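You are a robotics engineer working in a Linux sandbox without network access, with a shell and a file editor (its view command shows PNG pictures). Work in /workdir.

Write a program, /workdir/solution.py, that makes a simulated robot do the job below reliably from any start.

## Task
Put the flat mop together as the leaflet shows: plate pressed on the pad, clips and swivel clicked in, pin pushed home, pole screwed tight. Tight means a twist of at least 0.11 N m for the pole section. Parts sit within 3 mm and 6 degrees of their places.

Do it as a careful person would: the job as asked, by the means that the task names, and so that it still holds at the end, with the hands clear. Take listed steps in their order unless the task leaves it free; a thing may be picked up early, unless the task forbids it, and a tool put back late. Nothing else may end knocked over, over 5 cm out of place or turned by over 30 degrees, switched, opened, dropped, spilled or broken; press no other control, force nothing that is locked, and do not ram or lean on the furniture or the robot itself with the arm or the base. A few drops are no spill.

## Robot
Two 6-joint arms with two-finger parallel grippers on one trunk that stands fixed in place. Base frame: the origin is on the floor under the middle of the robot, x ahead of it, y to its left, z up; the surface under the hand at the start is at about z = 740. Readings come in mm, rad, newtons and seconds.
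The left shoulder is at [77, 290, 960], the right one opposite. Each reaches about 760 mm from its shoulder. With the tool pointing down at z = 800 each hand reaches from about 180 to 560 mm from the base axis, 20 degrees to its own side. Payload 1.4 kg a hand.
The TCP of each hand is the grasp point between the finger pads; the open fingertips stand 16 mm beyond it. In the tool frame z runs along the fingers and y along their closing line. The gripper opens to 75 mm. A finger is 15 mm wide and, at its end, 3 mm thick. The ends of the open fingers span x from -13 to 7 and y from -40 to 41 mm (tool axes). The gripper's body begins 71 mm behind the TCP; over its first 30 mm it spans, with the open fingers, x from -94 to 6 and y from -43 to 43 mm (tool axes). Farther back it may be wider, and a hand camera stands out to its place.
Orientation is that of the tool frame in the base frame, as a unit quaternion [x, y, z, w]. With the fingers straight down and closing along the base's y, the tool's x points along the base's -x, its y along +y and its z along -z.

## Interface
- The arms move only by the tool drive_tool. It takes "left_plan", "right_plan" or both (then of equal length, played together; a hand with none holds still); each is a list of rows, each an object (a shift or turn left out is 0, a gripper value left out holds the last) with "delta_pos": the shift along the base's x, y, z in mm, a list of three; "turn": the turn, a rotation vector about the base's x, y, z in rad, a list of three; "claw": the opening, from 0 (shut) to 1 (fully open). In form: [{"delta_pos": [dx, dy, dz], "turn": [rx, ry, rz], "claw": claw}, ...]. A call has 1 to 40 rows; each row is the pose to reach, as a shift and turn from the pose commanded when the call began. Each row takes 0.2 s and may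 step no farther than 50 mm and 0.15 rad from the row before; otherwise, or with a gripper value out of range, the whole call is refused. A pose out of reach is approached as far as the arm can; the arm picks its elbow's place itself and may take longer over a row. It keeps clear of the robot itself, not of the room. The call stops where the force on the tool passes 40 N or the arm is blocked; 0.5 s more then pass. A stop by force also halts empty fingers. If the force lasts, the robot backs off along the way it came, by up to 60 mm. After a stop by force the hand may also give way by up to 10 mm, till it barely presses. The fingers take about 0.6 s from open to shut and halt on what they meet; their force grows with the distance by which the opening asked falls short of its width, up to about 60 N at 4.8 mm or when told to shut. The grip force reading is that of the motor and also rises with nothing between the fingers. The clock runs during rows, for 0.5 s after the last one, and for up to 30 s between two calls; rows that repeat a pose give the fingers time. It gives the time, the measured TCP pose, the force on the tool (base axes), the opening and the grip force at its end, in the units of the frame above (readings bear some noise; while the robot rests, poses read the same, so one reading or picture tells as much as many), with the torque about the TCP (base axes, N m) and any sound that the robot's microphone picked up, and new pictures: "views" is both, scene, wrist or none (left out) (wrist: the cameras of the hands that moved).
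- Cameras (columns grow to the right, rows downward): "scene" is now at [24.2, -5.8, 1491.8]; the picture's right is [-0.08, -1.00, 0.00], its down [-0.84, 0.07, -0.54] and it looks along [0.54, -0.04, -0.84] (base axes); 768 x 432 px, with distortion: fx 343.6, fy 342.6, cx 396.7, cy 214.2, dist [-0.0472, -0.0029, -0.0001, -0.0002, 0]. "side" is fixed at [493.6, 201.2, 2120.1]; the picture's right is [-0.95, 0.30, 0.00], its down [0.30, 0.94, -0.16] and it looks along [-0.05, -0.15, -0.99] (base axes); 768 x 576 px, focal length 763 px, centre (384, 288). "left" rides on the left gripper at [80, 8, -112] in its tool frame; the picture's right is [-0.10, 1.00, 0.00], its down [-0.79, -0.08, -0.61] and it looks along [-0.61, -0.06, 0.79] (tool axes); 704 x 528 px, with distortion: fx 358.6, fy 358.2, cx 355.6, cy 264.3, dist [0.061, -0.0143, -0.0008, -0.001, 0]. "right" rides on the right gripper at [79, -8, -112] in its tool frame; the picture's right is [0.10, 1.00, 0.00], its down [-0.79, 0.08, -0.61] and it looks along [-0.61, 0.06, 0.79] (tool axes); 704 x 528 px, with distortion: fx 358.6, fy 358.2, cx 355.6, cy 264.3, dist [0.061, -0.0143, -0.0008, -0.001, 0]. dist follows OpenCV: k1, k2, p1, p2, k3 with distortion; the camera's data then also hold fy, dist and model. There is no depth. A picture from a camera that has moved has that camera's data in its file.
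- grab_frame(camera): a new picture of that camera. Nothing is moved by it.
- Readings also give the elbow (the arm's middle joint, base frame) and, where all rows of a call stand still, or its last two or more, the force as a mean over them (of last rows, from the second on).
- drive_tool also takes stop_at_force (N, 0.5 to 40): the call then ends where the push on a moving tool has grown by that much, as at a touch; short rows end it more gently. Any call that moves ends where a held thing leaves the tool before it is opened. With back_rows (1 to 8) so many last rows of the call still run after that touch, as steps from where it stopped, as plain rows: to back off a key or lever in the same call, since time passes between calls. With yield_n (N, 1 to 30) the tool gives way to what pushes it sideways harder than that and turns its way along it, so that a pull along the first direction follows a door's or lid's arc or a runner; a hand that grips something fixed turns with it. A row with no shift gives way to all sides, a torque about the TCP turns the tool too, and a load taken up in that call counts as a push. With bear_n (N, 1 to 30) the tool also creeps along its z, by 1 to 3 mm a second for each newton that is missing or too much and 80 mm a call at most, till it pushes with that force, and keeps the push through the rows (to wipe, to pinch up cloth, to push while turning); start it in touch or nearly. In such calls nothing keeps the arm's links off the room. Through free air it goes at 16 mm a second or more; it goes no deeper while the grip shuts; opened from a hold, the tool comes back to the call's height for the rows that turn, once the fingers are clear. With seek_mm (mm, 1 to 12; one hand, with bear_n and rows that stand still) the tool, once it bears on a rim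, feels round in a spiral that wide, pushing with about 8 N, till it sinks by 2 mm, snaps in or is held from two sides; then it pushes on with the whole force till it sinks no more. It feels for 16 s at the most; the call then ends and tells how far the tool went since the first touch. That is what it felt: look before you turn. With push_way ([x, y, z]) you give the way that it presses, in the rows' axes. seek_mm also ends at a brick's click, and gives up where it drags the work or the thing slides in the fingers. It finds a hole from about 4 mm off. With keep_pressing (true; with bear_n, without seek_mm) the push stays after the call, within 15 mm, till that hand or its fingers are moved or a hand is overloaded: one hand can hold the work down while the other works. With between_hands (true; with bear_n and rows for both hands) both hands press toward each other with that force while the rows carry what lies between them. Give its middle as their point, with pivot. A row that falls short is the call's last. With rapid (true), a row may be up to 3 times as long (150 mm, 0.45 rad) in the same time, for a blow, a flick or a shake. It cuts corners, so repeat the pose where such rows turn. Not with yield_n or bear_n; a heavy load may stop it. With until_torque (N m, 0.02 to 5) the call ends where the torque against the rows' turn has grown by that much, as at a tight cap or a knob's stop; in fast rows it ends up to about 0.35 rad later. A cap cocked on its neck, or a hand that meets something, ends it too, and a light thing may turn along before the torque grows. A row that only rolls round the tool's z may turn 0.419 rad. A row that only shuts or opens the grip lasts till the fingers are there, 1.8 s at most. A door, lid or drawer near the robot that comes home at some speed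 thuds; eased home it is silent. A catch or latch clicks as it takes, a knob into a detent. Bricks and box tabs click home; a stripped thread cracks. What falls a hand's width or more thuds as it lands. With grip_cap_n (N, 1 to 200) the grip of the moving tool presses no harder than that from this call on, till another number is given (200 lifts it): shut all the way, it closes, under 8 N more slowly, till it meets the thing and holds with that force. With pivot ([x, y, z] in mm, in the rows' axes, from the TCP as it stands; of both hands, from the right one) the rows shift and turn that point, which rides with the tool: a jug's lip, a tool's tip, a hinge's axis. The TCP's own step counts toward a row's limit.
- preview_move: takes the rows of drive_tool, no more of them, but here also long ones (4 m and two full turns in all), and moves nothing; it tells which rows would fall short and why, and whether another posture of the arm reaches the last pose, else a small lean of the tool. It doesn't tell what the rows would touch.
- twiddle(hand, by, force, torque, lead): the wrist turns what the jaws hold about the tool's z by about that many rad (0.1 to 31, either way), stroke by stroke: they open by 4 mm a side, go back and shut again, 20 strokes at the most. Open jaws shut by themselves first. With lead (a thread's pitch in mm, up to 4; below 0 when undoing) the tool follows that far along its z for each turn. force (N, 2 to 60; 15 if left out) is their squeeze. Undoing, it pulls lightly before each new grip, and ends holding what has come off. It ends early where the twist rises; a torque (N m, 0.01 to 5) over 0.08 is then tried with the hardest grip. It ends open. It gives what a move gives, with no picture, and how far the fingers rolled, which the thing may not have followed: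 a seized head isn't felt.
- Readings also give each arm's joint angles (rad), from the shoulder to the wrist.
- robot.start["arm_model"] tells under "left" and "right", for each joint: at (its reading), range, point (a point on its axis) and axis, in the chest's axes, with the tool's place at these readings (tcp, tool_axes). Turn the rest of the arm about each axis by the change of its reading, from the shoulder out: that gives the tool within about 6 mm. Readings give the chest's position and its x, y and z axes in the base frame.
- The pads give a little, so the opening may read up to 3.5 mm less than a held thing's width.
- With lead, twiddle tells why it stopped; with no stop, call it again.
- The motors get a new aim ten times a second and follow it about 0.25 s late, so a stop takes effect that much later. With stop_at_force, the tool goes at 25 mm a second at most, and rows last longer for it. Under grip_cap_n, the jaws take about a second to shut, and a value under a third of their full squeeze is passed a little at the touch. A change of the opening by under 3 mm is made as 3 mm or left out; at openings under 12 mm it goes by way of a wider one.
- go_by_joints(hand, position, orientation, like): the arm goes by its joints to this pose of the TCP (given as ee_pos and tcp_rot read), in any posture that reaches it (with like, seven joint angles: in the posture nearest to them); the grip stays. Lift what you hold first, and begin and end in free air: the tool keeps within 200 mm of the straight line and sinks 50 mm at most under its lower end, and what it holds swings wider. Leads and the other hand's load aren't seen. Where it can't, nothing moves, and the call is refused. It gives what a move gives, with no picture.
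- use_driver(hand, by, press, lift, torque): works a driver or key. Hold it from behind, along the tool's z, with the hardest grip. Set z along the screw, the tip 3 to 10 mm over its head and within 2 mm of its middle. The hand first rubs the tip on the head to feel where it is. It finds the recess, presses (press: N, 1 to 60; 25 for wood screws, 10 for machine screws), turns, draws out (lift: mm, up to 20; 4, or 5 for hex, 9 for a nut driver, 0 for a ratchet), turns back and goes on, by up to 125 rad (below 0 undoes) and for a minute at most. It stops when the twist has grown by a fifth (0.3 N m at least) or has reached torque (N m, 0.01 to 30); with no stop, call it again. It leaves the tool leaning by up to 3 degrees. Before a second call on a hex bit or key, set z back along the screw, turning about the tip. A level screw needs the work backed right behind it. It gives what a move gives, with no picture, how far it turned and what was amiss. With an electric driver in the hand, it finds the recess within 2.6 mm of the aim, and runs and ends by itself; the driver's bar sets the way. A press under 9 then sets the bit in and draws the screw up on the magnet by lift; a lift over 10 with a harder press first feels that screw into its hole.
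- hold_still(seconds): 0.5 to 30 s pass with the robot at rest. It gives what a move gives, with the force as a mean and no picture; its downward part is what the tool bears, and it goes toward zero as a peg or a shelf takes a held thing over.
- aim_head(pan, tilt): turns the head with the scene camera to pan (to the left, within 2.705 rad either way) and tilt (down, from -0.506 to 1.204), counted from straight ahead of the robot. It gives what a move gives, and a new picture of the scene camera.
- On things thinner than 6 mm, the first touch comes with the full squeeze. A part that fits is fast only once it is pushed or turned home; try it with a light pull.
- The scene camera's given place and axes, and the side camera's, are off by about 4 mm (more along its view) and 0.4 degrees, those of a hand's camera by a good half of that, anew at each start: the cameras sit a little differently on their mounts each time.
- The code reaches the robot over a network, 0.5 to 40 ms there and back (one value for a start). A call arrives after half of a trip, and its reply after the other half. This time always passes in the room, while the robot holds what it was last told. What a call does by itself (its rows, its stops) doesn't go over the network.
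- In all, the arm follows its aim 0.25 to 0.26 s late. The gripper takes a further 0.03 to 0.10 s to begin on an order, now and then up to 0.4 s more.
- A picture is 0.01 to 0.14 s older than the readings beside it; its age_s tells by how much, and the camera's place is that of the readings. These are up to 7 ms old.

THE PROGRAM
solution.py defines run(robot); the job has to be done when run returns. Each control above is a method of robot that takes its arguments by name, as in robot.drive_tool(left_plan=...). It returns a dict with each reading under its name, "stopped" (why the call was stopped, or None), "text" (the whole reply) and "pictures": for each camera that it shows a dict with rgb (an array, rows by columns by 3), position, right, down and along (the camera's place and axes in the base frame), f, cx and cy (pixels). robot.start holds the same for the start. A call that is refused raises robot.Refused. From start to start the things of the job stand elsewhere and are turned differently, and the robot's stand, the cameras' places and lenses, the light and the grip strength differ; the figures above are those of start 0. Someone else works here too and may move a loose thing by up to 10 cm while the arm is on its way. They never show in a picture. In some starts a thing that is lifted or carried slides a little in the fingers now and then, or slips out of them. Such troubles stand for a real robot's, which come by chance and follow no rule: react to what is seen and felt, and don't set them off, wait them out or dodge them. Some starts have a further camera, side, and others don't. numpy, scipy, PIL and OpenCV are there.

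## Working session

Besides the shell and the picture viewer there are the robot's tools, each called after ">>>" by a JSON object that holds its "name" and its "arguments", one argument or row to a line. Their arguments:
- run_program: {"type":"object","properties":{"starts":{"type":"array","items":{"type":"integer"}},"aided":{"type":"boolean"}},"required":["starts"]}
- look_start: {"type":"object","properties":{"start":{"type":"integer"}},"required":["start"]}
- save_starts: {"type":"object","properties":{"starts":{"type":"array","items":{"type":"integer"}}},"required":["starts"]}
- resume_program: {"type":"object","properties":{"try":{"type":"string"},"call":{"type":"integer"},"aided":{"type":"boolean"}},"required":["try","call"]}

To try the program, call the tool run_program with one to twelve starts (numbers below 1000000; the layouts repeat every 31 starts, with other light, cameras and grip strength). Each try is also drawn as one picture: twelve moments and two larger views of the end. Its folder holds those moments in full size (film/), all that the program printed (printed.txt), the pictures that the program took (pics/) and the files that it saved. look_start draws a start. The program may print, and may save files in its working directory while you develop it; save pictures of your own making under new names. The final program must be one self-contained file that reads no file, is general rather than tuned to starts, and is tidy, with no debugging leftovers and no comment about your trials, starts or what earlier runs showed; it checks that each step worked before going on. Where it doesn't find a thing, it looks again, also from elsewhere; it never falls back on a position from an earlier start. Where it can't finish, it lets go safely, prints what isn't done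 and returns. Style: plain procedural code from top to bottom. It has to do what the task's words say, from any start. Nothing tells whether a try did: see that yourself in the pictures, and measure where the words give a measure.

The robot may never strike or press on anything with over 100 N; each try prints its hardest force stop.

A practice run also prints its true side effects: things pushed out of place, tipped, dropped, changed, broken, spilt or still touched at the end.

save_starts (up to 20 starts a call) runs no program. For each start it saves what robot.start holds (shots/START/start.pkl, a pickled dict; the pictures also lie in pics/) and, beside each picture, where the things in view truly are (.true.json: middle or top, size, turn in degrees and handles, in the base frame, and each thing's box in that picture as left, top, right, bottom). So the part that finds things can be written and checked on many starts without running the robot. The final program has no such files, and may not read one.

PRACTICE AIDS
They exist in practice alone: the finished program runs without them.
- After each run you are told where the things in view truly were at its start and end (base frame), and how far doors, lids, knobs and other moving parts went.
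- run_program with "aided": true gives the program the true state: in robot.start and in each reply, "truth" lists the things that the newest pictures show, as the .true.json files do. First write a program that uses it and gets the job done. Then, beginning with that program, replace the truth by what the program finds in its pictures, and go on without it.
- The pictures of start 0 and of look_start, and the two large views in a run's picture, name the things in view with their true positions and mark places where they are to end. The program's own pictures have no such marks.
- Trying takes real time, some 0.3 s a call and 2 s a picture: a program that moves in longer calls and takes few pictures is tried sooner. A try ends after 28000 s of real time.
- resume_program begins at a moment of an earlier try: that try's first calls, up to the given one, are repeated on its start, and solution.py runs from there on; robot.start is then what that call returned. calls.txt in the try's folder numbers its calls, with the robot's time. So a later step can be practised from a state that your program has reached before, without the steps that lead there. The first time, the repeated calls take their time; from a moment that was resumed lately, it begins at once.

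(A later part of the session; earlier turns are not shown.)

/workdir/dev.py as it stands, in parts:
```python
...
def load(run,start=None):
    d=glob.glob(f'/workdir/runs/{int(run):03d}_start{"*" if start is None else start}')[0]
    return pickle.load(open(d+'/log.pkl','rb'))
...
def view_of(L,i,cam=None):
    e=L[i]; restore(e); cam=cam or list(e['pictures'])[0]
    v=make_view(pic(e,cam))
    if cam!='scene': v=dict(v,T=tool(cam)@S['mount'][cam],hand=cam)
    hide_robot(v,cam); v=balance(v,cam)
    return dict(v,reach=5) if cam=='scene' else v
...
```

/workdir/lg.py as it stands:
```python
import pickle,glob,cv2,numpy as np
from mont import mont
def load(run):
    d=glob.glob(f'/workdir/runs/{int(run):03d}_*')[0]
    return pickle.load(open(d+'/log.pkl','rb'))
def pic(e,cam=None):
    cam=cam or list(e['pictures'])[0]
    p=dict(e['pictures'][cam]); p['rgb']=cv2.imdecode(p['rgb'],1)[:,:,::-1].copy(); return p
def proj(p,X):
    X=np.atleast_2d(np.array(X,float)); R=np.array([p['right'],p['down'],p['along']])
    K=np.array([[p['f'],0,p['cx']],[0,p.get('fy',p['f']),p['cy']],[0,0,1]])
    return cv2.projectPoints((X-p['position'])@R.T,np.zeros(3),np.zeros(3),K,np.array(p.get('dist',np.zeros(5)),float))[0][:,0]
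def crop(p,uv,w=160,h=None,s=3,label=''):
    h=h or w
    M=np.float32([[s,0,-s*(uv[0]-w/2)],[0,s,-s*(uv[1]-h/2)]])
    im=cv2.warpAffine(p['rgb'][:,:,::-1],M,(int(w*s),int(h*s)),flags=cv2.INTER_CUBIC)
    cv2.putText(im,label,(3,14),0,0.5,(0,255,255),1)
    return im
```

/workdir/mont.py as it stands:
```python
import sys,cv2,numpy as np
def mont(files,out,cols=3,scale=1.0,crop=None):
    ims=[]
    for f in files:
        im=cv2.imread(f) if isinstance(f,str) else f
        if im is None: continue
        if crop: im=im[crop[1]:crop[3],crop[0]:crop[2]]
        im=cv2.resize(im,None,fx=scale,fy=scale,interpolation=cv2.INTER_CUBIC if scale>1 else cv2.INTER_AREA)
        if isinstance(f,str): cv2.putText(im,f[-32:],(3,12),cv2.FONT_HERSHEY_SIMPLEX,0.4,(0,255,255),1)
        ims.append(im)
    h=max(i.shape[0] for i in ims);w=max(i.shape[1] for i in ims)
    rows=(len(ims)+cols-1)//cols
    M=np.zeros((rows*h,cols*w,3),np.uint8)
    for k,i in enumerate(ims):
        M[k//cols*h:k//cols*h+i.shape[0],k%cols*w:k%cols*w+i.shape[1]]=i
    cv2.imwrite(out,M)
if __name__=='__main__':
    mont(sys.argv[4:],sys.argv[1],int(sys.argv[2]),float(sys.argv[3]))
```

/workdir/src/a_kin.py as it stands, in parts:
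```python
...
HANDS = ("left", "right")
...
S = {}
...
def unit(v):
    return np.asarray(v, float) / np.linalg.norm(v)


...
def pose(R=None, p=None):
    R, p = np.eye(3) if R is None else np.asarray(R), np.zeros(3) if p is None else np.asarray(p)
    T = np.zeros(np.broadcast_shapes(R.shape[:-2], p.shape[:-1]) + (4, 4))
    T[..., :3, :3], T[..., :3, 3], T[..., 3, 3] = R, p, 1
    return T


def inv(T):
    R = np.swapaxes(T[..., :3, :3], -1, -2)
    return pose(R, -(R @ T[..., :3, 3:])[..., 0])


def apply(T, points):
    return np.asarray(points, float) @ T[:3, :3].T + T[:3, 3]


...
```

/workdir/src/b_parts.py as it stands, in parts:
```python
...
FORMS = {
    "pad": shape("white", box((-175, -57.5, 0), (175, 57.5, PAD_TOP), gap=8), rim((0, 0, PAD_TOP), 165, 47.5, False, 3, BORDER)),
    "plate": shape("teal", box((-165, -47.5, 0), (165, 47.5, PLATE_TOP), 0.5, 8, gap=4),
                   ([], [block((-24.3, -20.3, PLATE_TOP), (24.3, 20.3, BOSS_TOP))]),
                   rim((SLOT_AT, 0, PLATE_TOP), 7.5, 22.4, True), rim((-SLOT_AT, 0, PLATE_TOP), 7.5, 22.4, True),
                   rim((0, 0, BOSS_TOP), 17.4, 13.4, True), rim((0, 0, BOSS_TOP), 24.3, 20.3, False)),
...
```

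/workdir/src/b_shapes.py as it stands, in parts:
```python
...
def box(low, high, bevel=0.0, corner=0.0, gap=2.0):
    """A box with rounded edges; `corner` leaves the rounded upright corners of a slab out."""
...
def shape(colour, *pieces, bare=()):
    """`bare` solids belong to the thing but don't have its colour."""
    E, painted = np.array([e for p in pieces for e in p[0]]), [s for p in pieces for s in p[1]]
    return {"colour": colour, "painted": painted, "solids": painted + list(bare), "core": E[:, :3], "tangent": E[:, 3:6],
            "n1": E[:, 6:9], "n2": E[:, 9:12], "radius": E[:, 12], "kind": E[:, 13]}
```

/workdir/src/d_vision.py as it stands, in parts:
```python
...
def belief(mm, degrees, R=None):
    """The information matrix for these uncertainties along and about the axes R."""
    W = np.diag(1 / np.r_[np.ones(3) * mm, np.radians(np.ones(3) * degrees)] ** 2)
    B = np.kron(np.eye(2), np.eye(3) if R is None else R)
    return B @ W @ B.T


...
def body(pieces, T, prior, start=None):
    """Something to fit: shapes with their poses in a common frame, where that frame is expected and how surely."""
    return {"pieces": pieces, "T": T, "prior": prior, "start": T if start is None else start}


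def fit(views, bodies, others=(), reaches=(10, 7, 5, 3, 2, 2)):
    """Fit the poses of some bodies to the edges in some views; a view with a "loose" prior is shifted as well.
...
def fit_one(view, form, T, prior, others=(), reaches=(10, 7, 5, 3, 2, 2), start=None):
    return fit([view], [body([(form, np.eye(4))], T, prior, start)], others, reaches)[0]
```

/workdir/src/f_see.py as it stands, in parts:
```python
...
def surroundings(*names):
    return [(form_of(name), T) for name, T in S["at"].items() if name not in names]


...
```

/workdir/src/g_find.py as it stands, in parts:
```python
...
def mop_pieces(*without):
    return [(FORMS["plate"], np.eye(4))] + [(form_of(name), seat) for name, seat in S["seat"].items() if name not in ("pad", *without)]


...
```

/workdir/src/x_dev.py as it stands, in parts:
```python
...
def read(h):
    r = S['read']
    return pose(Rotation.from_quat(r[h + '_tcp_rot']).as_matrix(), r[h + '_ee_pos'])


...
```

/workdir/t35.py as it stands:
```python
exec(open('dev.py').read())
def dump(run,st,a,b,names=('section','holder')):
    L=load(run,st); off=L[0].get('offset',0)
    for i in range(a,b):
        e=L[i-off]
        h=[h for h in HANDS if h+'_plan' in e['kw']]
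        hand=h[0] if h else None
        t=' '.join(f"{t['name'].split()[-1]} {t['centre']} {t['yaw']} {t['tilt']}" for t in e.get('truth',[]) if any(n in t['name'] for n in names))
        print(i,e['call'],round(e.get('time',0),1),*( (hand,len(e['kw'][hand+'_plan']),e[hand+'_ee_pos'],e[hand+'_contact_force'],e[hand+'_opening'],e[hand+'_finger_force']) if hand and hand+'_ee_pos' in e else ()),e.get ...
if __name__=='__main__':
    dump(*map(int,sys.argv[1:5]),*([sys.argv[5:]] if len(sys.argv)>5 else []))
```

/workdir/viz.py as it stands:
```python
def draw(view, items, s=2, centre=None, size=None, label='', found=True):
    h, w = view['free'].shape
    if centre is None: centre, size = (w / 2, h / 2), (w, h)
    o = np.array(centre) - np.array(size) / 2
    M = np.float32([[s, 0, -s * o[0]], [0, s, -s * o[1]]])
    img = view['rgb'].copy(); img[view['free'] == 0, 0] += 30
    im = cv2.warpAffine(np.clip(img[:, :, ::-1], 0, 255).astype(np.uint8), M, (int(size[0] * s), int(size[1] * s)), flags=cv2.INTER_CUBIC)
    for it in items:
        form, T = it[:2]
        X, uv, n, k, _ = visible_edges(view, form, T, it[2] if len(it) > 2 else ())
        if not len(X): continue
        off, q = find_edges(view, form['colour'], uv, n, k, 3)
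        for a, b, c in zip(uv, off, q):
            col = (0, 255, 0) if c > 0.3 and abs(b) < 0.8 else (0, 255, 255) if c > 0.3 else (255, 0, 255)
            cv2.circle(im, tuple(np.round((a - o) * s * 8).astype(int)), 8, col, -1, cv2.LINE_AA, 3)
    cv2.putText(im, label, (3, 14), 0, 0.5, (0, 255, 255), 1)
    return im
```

```bash
cd /workdir; python3 t35.py 36 1 43 51 pad plate | cut -c1-210; python3 t35.py 36 0 63 71 pad plate| cut -c1-210; python3 t35.py 36 8 44 52 pad plate| cut -c1-210; python3 t35.py 36 11 63 70 pad plate| cut -c1-210;  python3 t35.py 36 3 50 57 pad plate| cut -c1-210; python3 t35.py 36 7 29 36 pad plate| cut -c1-210
```

```text
43 drive_tool 84.5 right 16 [451.3, -125.6, 783.4] [0.2, -0.2, -1.2] 40.4 53.0  pad [452.0, -125.0, 744.0] -95.0 0 plate [452.0, -127.0, 767.0] -96.0 1
44 grab_frame 0  pad [452.0, -125.0, 744.0] -95.0 0 plate [452.0, -127.0, 767.0] -96.0 1
45 preview_move 0  pad [452.0, -125.0, 744.0] -95.0 0 plate [452.0, -127.0, 767.0] -96.0 1
46 drive_tool 86.5 right 7 [451.4, -125.6, 778.6] [-1.8, -0.7, 2.3] 40.4 52.3  pad [452.0, -125.0, 745.0] -95.0 1 plate [452.0, -127.0, 762.0] -96.0 1
47 preview_move 0  pad [452.0, -125.0, 745.0] -95.0 1 plate [452.0, -127.0, 762.0] -96.0 1
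48 drive_tool 89.0 right 9 [449.6, -125.8, 773.7] [-0.2, 0.0, 23.4] 40.4 53.0  pad [452.0, -125.0, 744.0] -95.0 0 plate [452.0, -127.0, 761.0] -96.0 0
49 preview_move 0  pad [452.0, -125.0, 744.0] -95.0 0 plate [452.0, -127.0, 761.0] -96.0 0
50 drive_tool 91.1 right 8 [451.1, -126.9, 778.4] [-2.0, 0.0, -2.7] 40.4 53.2  pad [452.0, -125.0, 745.0] -95.0 0 plate [452.0, -127.0, 761.0] -96.0 0
63 drive_tool 117.2 right 17 [516.0, -31.7, 783.8] [0.0, 0.3, -1.6] 48.2 59.6  pad [515.0, -30.0, 744.0] -90.0 0 plate [516.0, -32.0, 767.0] -90.0 0
64 grab_frame 0  pad [515.0, -30.0, 744.0] -90.0 0 plate [516.0, -32.0, 767.0] -90.0 0
65 preview_move 0  pad [515.0, -30.0, 744.0] -90.0 0 plate [516.0, -32.0, 767.0] -90.0 0
66 drive_tool 119.4 right 8 [516.6, -31.2, 778.2] [0.4, 0.4, -0.4] 48.2 59.7  pad [515.0, -30.0, 744.0] -90.0 0 plate [517.0, -32.0, 761.0] -90.0 0
67 preview_move 0  pad [515.0, -30.0, 744.0] -90.0 0 plate [517.0, -32.0, 761.0] -90.0 0
68 drive_tool 122.5 right 13 [511.4, -33.4, 772.5] [-1.7, -2.6, 23.1] 48.2 59.7  pad [515.0, -30.0, 744.0] -90.0 0 plate [517.0, -32.0, 761.0] -90.0 0
69 preview_move 0  pad [515.0, -30.0, 744.0] -90.0 0 plate [517.0, -32.0, 761.0] -90.0 0
70 drive_tool 125.3 right 11 [516.3, -31.5, 778.5] [1.4, 0.5, -0.6] 48.2 60.1  pad [516.0, -30.0, 745.0] -90.0 0 plate [517.0, -32.0, 761.0] -90.0 0
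44 grab_frame 0  pad [646.0, -30.0, 744.0] 104.0 0 plate [647.0, -33.0, 767.0] -76.0 0
45 preview_move 0  pad [646.0, -30.0, 744.0] 104.0 0 plate [647.0, -33.0, 767.0] -76.0 0
46 drive_tool 89.6 right 8 [646.9, -35.0, 771.2] [-0.7, -1.8, -1.5] 48.3 50.7  pad [647.0, -29.0, 745.0] 104.0 0 plate [647.0, -33.0, 761.0] -76.0 0
47 preview_move 0  pad [647.0, -29.0, 745.0] 104.0 0 plate [647.0, -33.0, 761.0] -76.0 0
48 drive_tool 93.3 right 13 [648.6, -36.4, 770.8] [-0.1, -0.6, 1.1] 48.3 50.9  pad [649.0, -29.0, 745.0] 104.0 0 plate [649.0, -33.0, 761.0] -77.0 0
49 preview_move 0  pad [649.0, -29.0, 745.0] 104.0 0 plate [649.0, -33.0, 761.0] -77.0 0
50 drive_tool 94.7 right 4 [648.2, -35.6, 771.6] [-0.3, -1.2, -0.9] 48.3 50.9  pad [648.0, -29.0, 745.0] 104.0 0 plate [648.0, -33.0, 761.0] -77.0 0
51 preview_move 0  pad [648.0, -29.0, 745.0] 104.0 0 plate [648.0, -33.0, 761.0] -77.0 0
63 grab_frame 0  pad [394.0, -91.0, 744.0] -90.0 0 plate [395.0, -93.0, 767.0] -91.0 0
64 preview_move 0  pad [394.0, -91.0, 744.0] -90.0 0 plate [395.0, -93.0, 767.0] -91.0 0
65 drive_tool 128.6 right 8 [391.3, -95.6, 775.6] [-0.5, -0.5, -0.9] 40.4 54.9  pad [394.0, -91.0, 745.0] -90.0 0 plate [395.0, -93.0, 761.0] -90.0 0
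66 preview_move 0  pad [394.0, -91.0, 745.0] -90.0 0 plate [395.0, -93.0, 761.0] -90.0 0
67 drive_tool 130.8 right 8 [390.8, -95.0, 772.1] [0.0, 0.3, 24.5] 40.4 55.1  pad [394.0, -91.0, 744.0] -90.0 0 plate [395.0, -93.0, 761.0] -90.0 0
68 preview_move 0  pad [394.0, -91.0, 744.0] -90.0 0 plate [395.0, -93.0, 761.0] -90.0 0
69 drive_tool 132.7 right 7 [392.1, -97.0, 775.9] [1.2, 1.5, -1.0] 40.4 55.2  pad [394.0, -91.0, 745.0] -90.0 0 plate [395.0, -93.0, 761.0] -90.0 0
50 grab_frame 0  pad [422.0, -52.0, 744.0] -99.0 0 plate [423.0, -55.0, 764.0] -100.0 0
51 preview_move 0  pad [422.0, -52.0, 744.0] -99.0 0 plate [423.0, -55.0, 764.0] -100.0 0
52 drive_tool 99.7 right 7 [424.1, -51.8, 778.4] [-0.3, 0.3, 2.1] 40.2 49.7  pad [422.0, -52.0, 745.0] -99.0 0 plate [424.0, -54.0, 761.0] -100.0 0
53 preview_move 0  pad [422.0, -52.0, 745.0] -99.0 0 plate [424.0, -54.0, 761.0] -100.0 0
54 drive_tool 102.0 right 9 [422.0, -51.5, 774.4] [-1.2, -0.9, 23.8] 40.2 50.0  pad [422.0, -52.0, 744.0] -99.0 0 plate [424.0, -54.0, 761.0] -100.0 0
55 preview_move 0  pad [422.0, -52.0, 744.0] -99.0 0 plate [424.0, -54.0, 761.0] -100.0 0
56 drive_tool 104.2 right 8 [424.5, -52.1, 778.8] [-0.6, 0.5, -2.4] 40.2 49.7  pad [422.0, -52.0, 745.0] -99.0 0 plate [424.0, -54.0, 761.0] -100.0 0
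29 drive_tool 70.6 left 3 [330.1, 78.0, 771.9] [-0.4, 1.6, 0.1] 40.3 51.7  pad [523.0, 58.0, 744.0] -83.0 0 plate [336.0, 75.0, 752.0] -90.0 0
30 drive_tool 71.9 left 4 [329.9, 78.0, 792.7] [-0.9, -0.3, -3.2] 40.3 51.6  pad [523.0, 58.0, 744.0] -83.0 0 plate [335.0, 76.0, 772.0] -90.0 0
31 grab_frame 0  pad [523.0, 58.0, 744.0] -83.0 0 plate [335.0, 76.0, 772.0] -90.0 0
32 drive_tool 74.3 left 12 [503.5, 61.7, 826.9] [-2.9, 0.8, -0.3] 0.0 37.2  pad [523.0, 58.0, 744.0] -83.0 0 plate [478.0, 59.0, 761.0] -85.0 0
33 drive_tool 75.4 left 3 [504.9, 60.3, 829.3] [-0.1, -0.2, -0.2] 0.0 36.5  pad [523.0, 58.0, 744.0] -83.0 0 plate [478.0, 59.0, 761.0] -85.0 0
34 drive_tool 76.5 left 3 [504.9, 60.3, 829.3] [0.7, -0.1, 0.1] 0.0 36.9  pad [523.0, 58.0, 744.0] -83.0 0 plate [478.0, 59.0, 761.0] -85.0 0
35 drive_tool 78.3 left 6 [499.7, 76.9, 858.8] [0.3, 0.3, -1.0] 0.0 37.2  pad [523.0, 58.0, 744.0] -83.0 0 plate [478.0, 59.0, 761.0] -85.0 0
```

```bash
cd /workdir; cat > t37.py <<'E'
exec(open('dev.py').read())
def tr(e,n): return next((np.array(t['centre']) for t in e.get('truth',[]) if n in t['name']),None)
for st,a,b in ((1,28,47),(0,44,67),(11,46,66)):
    L=load(36,st)
    print('==',st)
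    for i in range(a,b):
        e=L[i]; s=L[i+1]['S']
        if e['call']=='preview_move' or tr(e,'plate') is None: continue
        h=[h for h in HANDS if s['load'][h]][0]
        print(i,e['call'][:5],[k for k in e['kw'] if 'plan' in k] or e['kw'],'est-true plate',(apply(s['at']['plate'],(0,0,12))-tr(e,'plate')).round(1),'pad',(apply(s['at']['pad'],(0,0,4.5))-tr(e,'pad')).round(1),'grip',s['load'][h][1][:3,3].round(1),'q',np.degrees(s['q'][h]).round(1))
    del L
E
python3 t37.py | cut -c1-220
```

```text
== 1
28 drive ['right_plan'] est-true plate [-6.5 -0.6  1.9] pad [-8.6 -7.  -0.1] grip [ 0.9  0.  27.8] q [ 52.3  21.6 124.7  29.1  84.6 -41.8]
29 grab_ {'camera': 'right'} est-true plate [-6.7  0.2  1.9] pad [-8.6 -7.  -0.1] grip [ 0.2  0.1 27.9] q [ 52.3  21.6 124.7  29.1  84.6 -41.8]
30 drive ['right_plan'] est-true plate [-6.3 -6.3 -0.2] pad [-8.6 -7.  -0.1] grip [ 0.2  0.1 27.9] q [ 26.7  43.2  82.8  50.   83.9 -57.5]
31 grab_ {'camera': 'right'} est-true plate [-6.3 -6.3 -0.3] pad [-8.6 -7.  -0.1] grip [ 0.2  0.1 28. ] q [ 26.7  43.2  82.8  50.   83.9 -57.5]
32 drive ['left_plan'] est-true plate [-6.9 -6.8 -0.1] pad [-8.6 -7.  -0.1] grip [ 0.2  0.1 28. ] q [ 26.7  43.3  82.8  50.   83.9 -57.5]
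33 grab_ {'camera': 'left'} est-true plate [-6.9 -6.8 -0.1] pad [-8.6 -7.  -0.1] grip [ 0.2  0.1 28. ] q [ 26.7  43.3  82.8  50.   83.9 -57.5]
34 drive ['left_plan'] est-true plate [-6.7 -7.3 -0.2] pad [-8.6 -7.  -0.1] grip [ 0.2  0.1 28. ] q [ 26.6  43.3  82.9  50.   83.9 -57.5]
35 grab_ {'camera': 'left'} est-true plate [-6.7 -7.3 -0.2] pad [-8.6 -7.  -0.1] grip [ 0.2  0.1 28. ] q [ 26.6  43.3  82.9  50.   83.9 -57.5]
36 grab_ {'camera': 'right'} est-true plate [-6.7 -7.2 -0.2] pad [-7.  -7.1  0.9] grip [ 0.1  0.1 28. ] q [ 26.6  43.3  82.9  50.   83.9 -57.5]
38 drive ['right_plan'] est-true plate [-7.2 -5.7 -0.3] pad [-7.  -7.1  0.9] grip [ 0.1  0.1 28. ] q [ 26.6  46.6  82.4  48.   83.9 -57.2]
39 grab_ {'camera': 'right'} est-true plate [-7.2 -5.8 -0.2] pad [-7.  -7.1  0.9] grip [ 0.2  0.1 27.9] q [ 26.6  46.6  82.4  48.   83.9 -57.2]
41 drive ['right_plan'] est-true plate [-7.2 -5.  -0.5] pad [-7.  -7.1  0.9] grip [ 0.2  0.1 27.9] q [ 26.7  47.2  82.6  47.3  84.2 -57.3]
43 drive ['right_plan'] est-true plate [-7.2 -5.  -0.2] pad [-7.  -7.1  0.9] grip [ 0.2  0.1 27.9] q [ 26.5  47.   83.   46.9  83.7 -57.2]
44 grab_ {'camera': 'right'} est-true plate [-7.2 -4.9 -0.4] pad [-7.  -7.1  0.9] grip [ 0.2  0.1 28. ] q [ 26.5  47.   83.   46.9  83.7 -57.2]
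46 drive ['right_plan'] est-true plate [-7.  -5.3 -0.5] pad [-7.  -7.1 -0.1] grip [ 0.2  0.1 28. ] q [ 26.5  47.6  83.3  46.2  83.8 -57.2]
== 0
44 drive ['right_plan'] est-true plate [-9.8  4.4  0.6] pad [-11.3   8.8   0.1] grip [10.2 -0.2 27.5] q [ 45.8  36.  102.   26.7 102.2  36.4]
45 grab_ {'camera': 'right'} est-true plate [-8.4  4.8  0.9] pad [-11.3   8.8   0.1] grip [ 8.8 -0.1 27.7] q [ 45.8  36.  102.   26.7 102.2  36.4]
46 drive ['right_plan'] est-true plate [-8.7  6.8 -0.2] pad [-11.3   8.8   0.1] grip [ 8.8 -0.1 27.7] q [ 32.   58.7  55.3  49.3 100.7  30.1]
47 grab_ {'camera': 'right'} est-true plate [-8.7  6.8 -0.2] pad [-11.3   8.8   0.1] grip [ 8.8 -0.1 27.7] q [ 32.   58.7  55.3  49.3 100.7  30.1]
48 drive ['left_plan'] est-true plate [-8.5  6.8 -0.2] pad [-11.3   8.8   0.1] grip [ 8.8 -0.1 27.7] q [ 32.   58.8  55.2  49.4 100.7  30.1]
49 grab_ {'camera': 'left'} est-true plate [-8.5  6.8 -0.2] pad [-11.3   8.8   0.1] grip [ 8.8 -0.1 27.7] q [ 32.   58.8  55.2  49.4 100.7  30.1]
50 drive ['left_plan'] est-true plate [-8.2  6.4 -0.2] pad [-11.3   8.8   0.1] grip [ 8.8 -0.1 27.7] q [ 31.9  58.8  55.2  49.4 100.7  30.1]
51 grab_ {'camera': 'left'} est-true plate [-8.2  6.4 -0.2] pad [-11.3   8.8   0.1] grip [ 8.8 -0.1 27.7] q [ 31.9  58.8  55.2  49.4 100.7  30.1]
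52 grab_ {'camera': 'right'} est-true plate [-8.2  6.4 -0.3] pad [-8.3  6.6  0.3] grip [ 8.8 -0.1 27.7] q [ 31.9  58.8  55.2  49.4 100.7  30.1]
54 drive ['right_plan'] est-true plate [-9.8  8.7 -0. ] pad [-8.3  6.6  0.3] grip [ 8.8 -0.1 27.7] q [ 31.4  60.7  55.8  46.6 100.3  30.1]
56 drive ['right_plan'] est-true plate [-9.1  8.7 -0.2] pad [-8.3  6.6  0.3] grip [ 8.8 -0.1 27.7] q [ 31.4  61.   56.   46.2 100.8  30.3]
57 grab_ {'camera': 'right'} est-true plate [-9.1  8.8 -0.2] pad [-8.3  6.6  0.3] grip [ 8.8 -0.  27.7] q [ 31.4  61.   56.   46.2 100.8  30.3]
59 drive ['right_plan'] est-true plate [-10.2   9.1  -0.8] pad [-8.3  6.6  0.3] grip [ 8.8 -0.  27.7] q [ 31.4  61.8  55.9  46.2 100.6  30.2]
61 drive ['right_plan'] est-true plate [-9.8  9.3  0.1] pad [-8.3  6.6  0.3] grip [ 8.8 -0.  27.7] q [ 31.5  61.4  56.4  45.6 100.8  30.4]
63 drive ['right_plan'] est-true plate [-9.   8.5 -0.3] pad [-8.3  6.6  0.3] grip [ 8.8 -0.  27.7] q [ 31.4  61.2  56.6  45.5 100.7  30.2]
64 grab_ {'camera': 'right'} est-true plate [-9.   8.5 -0.3] pad [-8.3  6.6  0.3] grip [ 8.8 -0.  27.7] q [ 31.4  61.2  56.6  45.5 100.7  30.2]
66 drive ['right_plan'] est-true plate [-9.8  9.2  0. ] pad [-8.3  6.6  0.3] grip [ 8.8 -0.  27.7] q [ 31.5  61.8  56.7  44.7 100.8  30.3]
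== 11
46 drive ['right_plan'] est-true plate [-0.2 -1.6 -0.1] pad [-1.2 -0.1  0.1] grip [-2.6  0.1 27.1] q [ 46.8  20.5 130.3  34.2  91.4 -38.4]
47 grab_ {'camera': 'right'} est-true plate [-0.5 -1.8 -0. ] pad [-1.2 -0.1  0.1] grip [-2.3  0.3 27.1] q [ 46.8  20.5 130.3  34.2  91.4 -38.4]
48 drive ['right_plan'] est-true plate [-1.1 -1.6 -1. ] pad [-1.2 -0.1  0.1] grip [-2.3  0.3 27.1] q [ 37.5  43.4  84.6  55.5  91.9 -50.1]
49 grab_ {'camera': 'right'} est-true plate [-1.  -1.6 -1.1] pad [-1.2 -0.1  0.1] grip [-2.3  0.2 27.2] q [ 37.5  43.4  84.6  55.5  91.9 -50.1]
50 drive ['left_plan'] est-true plate [-0.9 -1.6 -1.1] pad [-1.2 -0.1  0.1] grip [-2.3  0.2 27.2] q [ 37.4  43.4  84.5  55.5  91.9 -50. ]
51 grab_ {'camera': 'left'} est-true plate [-0.9 -1.6 -1.1] pad [-1.2 -0.1  0.1] grip [-2.3  0.2 27.2] q [ 37.4  43.4  84.5  55.5  91.9 -50. ]
52 drive ['left_plan'] est-true plate [-0.4 -1.6  0.1] pad [-1.2 -0.1  0.1] grip [-2.3  0.2 27.2] q [ 37.4  43.4  84.4  55.5  91.9 -50. ]
53 grab_ {'camera': 'left'} est-true plate [-0.4 -1.6  0.1] pad [-1.2 -0.1  0.1] grip [-2.3  0.2 27.2] q [ 37.4  43.4  84.4  55.5  91.9 -50. ]
54 grab_ {'camera': 'right'} est-true plate [-0.4 -1.5  0.1] pad [-0.9 -1.9 -0.6] grip [-2.4  0.2 27.2] q [ 37.4  43.4  84.4  55.5  91.9 -50. ]
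56 drive ['right_plan'] est-true plate [-1.9 -0.1 -0.8] pad [-0.9 -1.9 -0.6] grip [-2.4  0.2 27.2] q [ 37.6  46.6  85.7  52.   92.2 -49.7]
57 grab_ {'camera': 'right'} est-true plate [-1.9 -0.2 -0.7] pad [-0.9 -1.9 -0.6] grip [-2.3  0.3 27.2] q [ 37.6  46.6  85.7  52.   92.2 -49.7]
59 drive ['right_plan'] est-true plate [-1.5  0.4 -0.2] pad [-0.9 -1.9 -0.6] grip [-2.3  0.3 27.2] q [ 37.5  46.7  86.2  51.   92.1 -49.8]
60 grab_ {'camera': 'right'} est-true plate [-1.5  0.4 -0.2] pad [-0.9 -1.9 -0.6] grip [-2.3  0.3 27.2] q [ 37.5  46.7  86.2  51.   92.1 -49.8]
62 drive ['right_plan'] est-true plate [-2.   0.3 -0.8] pad [-0.9 -1.9 -0.6] grip [-2.3  0.3 27.2] q [ 37.5  46.8  86.1  51.1  92.  -49.8]
63 grab_ {'camera': 'right'} est-true plate [-1.9  0.3 -0.8] pad [-0.9 -1.9 -0.6] grip [-2.2  0.3 27.2] q [ 37.5  46.8  86.1  51.1  92.  -49.8]
65 drive ['right_plan'] est-true plate [-2.5 -0.2 -0.8] pad [-0.9 -1.9 -1.6] grip [-2.2  0.3 27.2] q [ 37.5  47.4  86.5  50.2  92.  -49.8]
```

```bash
cd /workdir; grep -n "STIFFNESS =\|FRICTION =\|MOST_LEAD\|Q_LOW\b.*=" src/a_kin.py; grep -n "def bearable" -A14 src/a_kin.py; grep -n "def softness" -A8 src/a_kin.py; grep -n "def tip_slopes" -A6 src/a_kin.py; cat src/e9.py | head -20; python3 t35.py 35 1 42 57 pad plate | grep drive | cut -c1-200
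```

```text
120:Q_LOW = np.array([-1.9, -1.2, 0.25, -1.536, 0.3, -2.059])
122:STIFFNESS = np.array([80.0, 80.0, 80.0, 10.0, 10.0, 10.0])
123:FRICTION = np.radians([0.2, 0.55, 0.4, 0.27, 0.35, 0.35])
124:MOST_LEAD = (128.0, 0.345)
208:    return 1 / np.maximum(1, np.maximum(np.linalg.norm(A[:, :3, 3] - B[:, :3, 3], axis=1) / MOST_LEAD[0], turn / MOST_LEAD[1]))
204:def bearable(hand, q, force):
205-    """The share of a force that the arm can bring in these postures before its command leads too far."""
206-    A, B = chain(hand, q)[4], chain(hand, q + tip_slopes(hand, q) @ force / STIFFNESS / 1000)[4]
207-    turn = np.arccos(np.clip((np.einsum("nij,nij->n", A[:, :3, :3], B[:, :3, :3]) - 1) / 2, -1, 1))
208-    return 1 / np.maximum(1, np.maximum(np.linalg.norm(A[:, :3, 3] - B[:, :3, 3], axis=1) / MOST_LEAD[0], turn / MOST_LEAD[1]))
209-
210-
211-def jacobian(hand, q):
212-    T = tool_at(hand, q)
213-    return np.array([twist(U, T) for U in tool_at(hand, q + 1e-5 * np.eye(6))]).T / 1e-5
199:def softness(hand, q, way):
200-    """How many mm the tool gives along a way for each newton, for an array of joint readings."""
201-    return ((tip_slopes(hand, q) @ way) ** 2 / STIFFNESS).sum(1) / 1000
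202-
203-
204-def bearable(hand, q, force):
205-    """The share of a force that the arm can bring in these postures before its command leads too far."""
206-    A, B = chain(hand, q)[4], chain(hand, q + tip_slopes(hand, q) @ force / STIFFNESS / 1000)[4]
207-    turn = np.arccos(np.clip((np.einsum("nij,nij->n", A[:, :3, :3], B[:, :3, :3]) - 1) / 2, -1, 1))
195:def tip_slopes(hand, q):
196-    return (chain(hand, q[:, None] + 1e-4 * np.eye(6))[4][..., :3, 3] - chain(hand, q[:, None])[4][..., :3, 3]) / 1e-4
197-
198-
199-def softness(hand, q, way):
200-    """How many mm the tool gives along a way for each newton, for an array of joint readings."""
201-    return ((tip_slopes(hand, q) @ way) ** 2 / STIFFNESS).sum(1) / 1000


def run(robot):
    start_dog(); robot = Spy(robot); resume_state(robot)
    try:
        hand = holder_of('pin'); other = OTHER[hand]
        seat = min((T for seat in SEATS["pin"] for T in twins("pin", seat)), key=lambda T: np.abs(S["at"]["plate"] @ T - S['at']['pin']).sum())
        goal = S["at"]["plate"] @ seat
        way = goal[:3, 1]
        start = tool(hand)
        rest = hold_down(other, [S["q"][hand], posture(hand, shifted(start, 22 * way))], goal[:3, 3] - 8 * way, way)
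        press(other, rest, -27 * UP)
        hand_view(other)
        note(truly('plate', 'pin', 'socket'))
        S["sounds"].clear()
        for force in (3, 6, 8, 10, 12, 14, 16, 18, 20, 22):
            went = min(22, max(0, (tool(hand)[:3, 3] - start[:3, 3]) @ way))
            send({hand: (lean(hand, shifted(start, went * way), force * way - 0.25 * force * UP), None), other: (lean(other, rest, -27 * UP - force * way), None)})
            hand_view(other); hand_view(hand)
            note('press', force, D(twist(tool(hand), start)), S['force'][hand], D(twist(tool(other), rest))[:3], S['force'][other], truly('plate', 'pin'))
42 drive_tool 81.6 right 16 [451.0, -123.7, 785.3] [0.1, 0.2, -1.1] 40.0 52.1  pad [452.0, -125.0, 744.0] -95.0 0 plate [452.0, -125.0, 765.0] -95.0 1
44 drive_tool 83.9 right 9 [452.7, -122.4, 781.3] [0.0, -0.6, 2.8] 40.0 52.6  pad [452.0, -125.0, 744.0] -95.0 0 plate [454.0, -124.0, 761.0] -95.0 0
46 drive_tool 85.3 right 4 [452.4, -123.2, 807.3] [-0.1, -0.6, -2.5] 40.0 52.5  pad [452.0, -125.0, 744.0] -95.0 0 plate [453.0, -125.0, 786.0] -95.0 1
49 drive_tool 89.1 right 16 [453.5, -122.7, 781.6] [0.8, 0.2, 1.1] 40.0 52.7  pad [452.0, -125.0, 744.0] -95.0 0 plate [455.0, -124.0, 761.0] -95.0 0
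51 drive_tool 91.5 right 9 [450.2, -121.9, 776.5] [1.4, 0.0, 23.6] 40.0 52.9  pad [452.0, -125.0, 744.0] -95.0 0 plate [455.0, -124.0, 761.0] -95.0 0
53 drive_tool 93.6 right 8 [453.3, -122.8, 781.6] [-1.5, -0.3, -1.7] 40.0 52.5  pad [452.0, -125.0, 744.0] -95.0 0 plate [454.0, -124.0, 761.0] -95.0 0
55 drive_tool 95.0 right 4 [452.4, -123.3, 806.4] [0.4, -0.6, -2.7] 40.0 52.4  pad [452.0, -125.0, 744.0] -95.0 0 plate [453.0, -125.0, 785.0] -95.0 1
```

```bash
cd /workdir; cat src/b_shapes.py | sed -n 24,86p; cat > t38.py <<'E'
exec(open('dev.py').read())
note=lambda *a:None
def tr(e,n): return next((t for t in e.get('truth',[]) if n in t['name']),None)
out={}
for run,st in ((35,7),(35,12),(35,13),(36,1),(36,0),(36,11)):
    L=load(run,st); offs=[]; views=[]
    for i,e in enumerate(L[:-1]):
        s=e['S']
        if 'pad' not in s.get('seat',{}) or any(s['load'][h] and s['load'][h][0]=='plate' for h in HANDS): continue
        a,b=tr(e,'mop pad'),tr(e,'mop plate')
        if a and b:
            k=(tuple(a['centre']),tuple(b['centre']))
            d=inv(s['at']['plate'])[:3,:3]@(np.array(a['centre'])-b['centre'])
            offs.append((k,d))
        if e['pictures'] and e['call']=='grab_frame' and not any(s['load'].values()) and len(views)<9:
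            v=view_of(L,i); P=L[i+1]['S']['at']['plate']
            d=P[:3,3]-v['T'][:3,3]
            if 'hand' in v and not (250<np.linalg.norm(d)<480 and unit(d)@v['T'][:3,2]>0.95): continue
            r=fit([v],[body(mop_pieces(),P,belief(5,1.2))],surroundings('plate',*S['seat']),(16,12,8,5,3,2,2))[0]
            if r['score']>0.5: views.append((i,{k:(x.astype(np.float16) if k=='rgb' else x) for k,x in v.items() if k not in('is','light')},r['T'],dict(S['seat'])))
    offs=np.array(list(dict(offs).values()))
    print(run,st,len(offs),offs.mean(0),len(views))
    out[run,st]=(offs.mean(0),views); del L
pickle.dump(out,open('pads.pkl','wb'))
E
python3 t38.py
```

```text
def edge(a, b, n1, n2, radius, kind, gap):
    t = unit(np.subtract(b, a))
    return [np.r_[p, t, n1, n2, radius, kind] for p in samples(a, b, gap)]


def box(low, high, bevel=0.0, corner=0.0, gap=2.0):
    """A box with rounded edges; `corner` leaves the rounded upright corners of a slab out."""
    low, high, E = np.array(low, float), np.array(high, float), np.eye(3)
    edges = []
    for k in range(2 if corner else 3):
        i, j = (k + 1) % 3, (k + 2) % 3
        for si in (-1, 1):
            for sj in (-1, 1):
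                a, b = low + max(bevel, corner) + 0.5, high - max(bevel, corner) - 0.5
                a[i] = b[i] = high[i] - bevel if si > 0 else low[i] + bevel
                a[j] = b[j] = high[j] - bevel if sj > 0 else low[j] + bevel
                edges += edge(a, b, si * E[i], sj * E[j], bevel, OUTLINE, gap)
    return edges, [block(low + 0.3 * bevel, high - 0.3 * bevel)]


def rim(centre, half_x, half_y, inward, gap=2.0, kind=RIM):
    """The edges of a level rectangle where a bright top face ends and something darker (or bluer) begins."""
    edges = []
    for n, t, d, w in ((EX, EY, half_x, half_y), (EY, EX, half_y, half_x)):
        for s in (-1, 1):
            c = np.asarray(centre, float) + s * d * n
            edges += edge(c - (w - 1.2) * t, c + (w - 1.2) * t, UP, -s * n if inward else s * n, 0, kind, gap)
    return edges, []


def ring(centre, axis, radius, kind, count, bevel=0.0):
    F = frame(axis, (0.6, 0.64, 0.48))
    edges = []
    for a in np.arange(count) * 2 * math.pi / count:
        out = F @ (math.cos(a), math.sin(a), 0)
        p = np.asarray(centre, float) + (radius - bevel) * out - bevel * F[:, 2]
        edges.append(np.r_[p, np.cross(F[:, 2], out), F[:, 2], -out if kind == RIM else out, bevel, kind])
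    return edges, []


def cylinder(a, b, radius, ends=(1, 1), bevel=0.5, gap=2.0):
    a, b = np.array(a, float), np.array(b, float)
    t = unit(b - a)
    edges = [e for s in (1, -1) for e in edge((a + t, b - t)[::s][0], (a + t, b - t)[::s][1], t, t, radius, BARREL, gap)]
    for c, n, wanted in ((a, -t, ends[0]), (b, t, ends[1])):
        if wanted:
            edges += ring(c, n, radius, OUTLINE, 32, bevel)[0]
    F = frame(t, (0.6, 0.64, 0.48))
    round_ = [F @ (math.cos(k * math.pi / 8), math.sin(k * math.pi / 8), 0) * radius for k in range(16)]
    return edges, [hull([c + o for c in (a, b) for o in round_])]


def cone(low, high, r0, r1):
    turns = np.arange(16) * math.pi / 8
    return [], [hull([(r * math.cos(a), r * math.sin(a), z) for r, z in ((r0, low), (r1, high)) for a in turns])]


def shape(colour, *pieces, bare=()):
    """`bare` solids belong to the thing but don't have its colour."""
    E, painted = np.array([e for p in pieces for e in p[0]]), [s for p in pieces for s in p[1]]
    return {"colour": colour, "painted": painted, "solids": painted + list(bare), "core": E[:, :3], "tangent": E[:, 3:6],
            "n1": E[:, 6:9], "n2": E[:, 9:12], "radius": E[:, 12], "kind": E[:, 13]}
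35 7 9 [ -1.07  -2.29 -17.01] 9
35 12 21 [  1.27   0.3  -16.96] 9
35 13 7 [ -0.6    1.68 -16.85] 9
36 1 12 [  1.75   0.29 -16.84] 9
36 0 32 [  2.28   1.22 -16.97] 9
36 11 17 [  2.65   0.57 -16.82] 9
```

```bash
cd /workdir; cat > t39.py <<'E'
exec(open('dev.py').read())
out=pickle.load(open('pads.pkl','rb'))
ms=[float(a) for a in sys.argv[1:]]
ims=[]
for key,(true,views) in out.items():
    print(key,true[:2].round(1))
    for i,v,P,seats in views:
        v=dict(v,rgb=v['rgb'].astype(np.float32)); S['seat']=seats
        sl=np.degrees(np.arcsin(-unit(P[:3,3]-v['T'][:3,3])[2])); line=f"   {i} {v.get('hand','head')[:4]} slope {sl:.0f} "
        for m,z0,z1 in ((ms[0],ms[1],ms[2]),):
            F=shape("white", box((-175-m,-57.5-m,z0),(175+m,57.5+m,z1),gap=3))
            T=P@pose(None,(0,0,-9))
            r=fit_one(v,F,T,belief((6,6,0.2),(0.1,0.1,2),P[:3,:3]),[(FORMS['plate'],P)],(10,7,5,4,4))
            d=(inv(P)@r['T'])[:2,3]
            line+=f" err {(d-true[:2]).round(1)} sc {r['score']:.2f} sd {np.sqrt(np.diag(P[:3,:3].T@r['cov'][:3,:3]@P[:3,:3]))[:2].round(2)}"
        print(line)
        if 'hand' in v and len(ims)<4 and sl>55 and key!=globals().get('lastkey'): lastkey=key; ims.append(draw(v,[(F,r['T'],[(FORMS['plate'],P)])],1))
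cv2.imwrite('v/a.png',np.vstack([np.hstack(ims[:2]),np.hstack(ims[2:4])]))
E
python3 t39.py 1 0 8
```

```text
(35, 7) [-1.1 -2.3]
   67 left slope 66  err [ 2.7 -0.7] sc 0.55 sd [0.93 0.14]
   93 left slope 68  err [-0.3  0.2] sc 0.43 sd [0.37 0.15]
   121 left slope 66  err [-0.1  0.7] sc 0.47 sd [0.36 0.17]
   165 left slope 68  err [2.6 0.7] sc 0.54 sd [0.99 0.17]
   199 left slope 64  err [-1.4  0.6] sc 0.32 sd [0.4  0.18]
   294 left slope 40  err [ 1.1 -2.2] sc 0.58 sd [6.  0.3]
   299 head slope 62  err [-1.8  1.9] sc 0.53 sd [0.51 0.34]
   301 left slope 43  err [ 2.1 -2.4] sc 0.47 sd [0.65 0.27]
   318 left slope 38  err [ 1.1 -2.9] sc 0.54 sd [5.99 0.27]
(35, 12) [1.3 0.3]
   102 left slope 68  err [2.2 0.6] sc 0.59 sd [1.07 0.16]
   129 left slope 66  err [0.3 0.6] sc 0.34 sd [0.31 0.15]
   158 left slope 68  err [-0.1  1.3] sc 0.35 sd [0.34 0.17]
   200 left slope 64  err [-2.2 -0.5] sc 0.48 sd [5.86 0.16]
   228 left slope 67  err [-1.5  1.1] sc 0.38 sd [0.37 0.17]
   307 left slope 38  err [ 1.9 -2.4] sc 0.60 sd [1.21 0.26]
   309 left slope 36  err [-0.  -1.8] sc 0.46 sd [0.46 0.29]
   319 head slope 63  err [-1.5 -0. ] sc 0.55 sd [0.38 0.29]
   321 left slope 38  err [-0.3 -2.7] sc 0.46 sd [0.42 0.24]
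(35, 13) [-0.6  1.7]
   152 righ slope 69  err [-1.2  0.6] sc 0.49 sd [1.07 0.15]
   181 righ slope 62  err [1.3 1.1] sc 0.51 sd [5.86 0.16]
   226 righ slope 70  err [-0.7  1.6] sc 0.46 sd [0.3  0.14]
   273 righ slope 67  err [-1.2  0.5] sc 0.52 sd [0.28 0.14]
   302 righ slope 65  err [0.3 1.8] sc 0.39 sd [0.36 0.17]
   371 righ slope 38  err [-1.5 -1.6] sc 0.56 sd [0.27 0.22]
   382 head slope 64  err [-1.7 -0.9] sc 0.55 sd [0.41 0.33]
   386 righ slope 37  err [-1.3 -1.8] sc 0.53 sd [0.6  0.27]
   403 righ slope 44  err [-1.1 -1.2] sc 0.51 sd [0.44 0.24]
(36, 1) [1.7 0.3]
   66 righ slope 68  err [-2.1 -0.2] sc 0.53 sd [1.36 0.15]
   94 righ slope 68  err [-0.6  0.9] sc 0.41 sd [0.39 0.15]
   127 righ slope 65  err [-1.1  1.6] sc 0.57 sd [0.26 0.14]
   171 righ slope 67  err [-1.9  1. ] sc 0.50 sd [0.47 0.16]
   214 righ slope 66  err [-1.5 -1.4] sc 0.61 sd [0.68 0.14]
   231 head slope 63  err [-0.7 -0.3] sc 0.59 sd [0.43 0.33]
   237 righ slope 65  err [-2.4  0.6] sc 0.33 sd [0.44 0.17]
   328 righ slope 36  err [-0.7 -2. ] sc 0.51 sd [0.43 0.3 ]
   345 righ slope 45  err [-0.1 -1.4] sc 0.47 sd [0.41 0.2 ]
(36, 0) [2.3 1.2]
   86 righ slope 70  err [-1.3  1.8] sc 0.51 sd [0.3  0.14]
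   115 righ slope 66  err [-2.5  2.3] sc 0.55 sd [0.6  0.15]
   145 righ slope 61  err [-1.3  2.4] sc 0.53 sd [0.48 0.14]
   205 righ slope 67  err [-1.7  1.4] sc 0.37 sd [0.31 0.15]
   301 head slope 63  err [-1.1  0.1] sc 0.66 sd [0.44 0.36]
   303 righ slope 63  err [-3.  2.] sc 0.50 sd [5.85 0.2 ]
   402 head slope 63  err [-1.3  0.2] sc 0.66 sd [0.42 0.37]
   404 righ slope 67  err [-2.6  0.6] sc 0.51 sd [1.99 0.15]
   513 head slope 63  err [-1.1 -0.1] sc 0.63 sd [0.43 0.34]
(36, 11) [2.7 0.6]
   85 righ slope 68  err [-1.8  0.8] sc 0.51 sd [1.12 0.15]
   88 left slope 44  err [-0.5 -2. ] sc 0.56 sd [0.34 0.3 ]
   90 left slope 42  err [ 2.8 -0.8] sc 0.61 sd [0.37 0.23]
   115 righ slope 61  err [-2.9  1.3] sc 0.49 sd [0.77 0.17]
   159 righ slope 70  err [-1.9  1.2] sc 0.52 sd [0.32 0.13]
   230 righ slope 64  err [-3.4 -0.2] sc 0.55 sd [1.23 0.16]
   262 righ slope 66  err [-1.8 -1.1] sc 0.60 sd [0.35 0.14]
   334 righ slope 43  err [-1.2 -1. ] sc 0.54 sd [0.62 0.25]
   351 righ slope 42  err [-1.7 -1.4] sc 0.47 sd [0.55 0.26]
```

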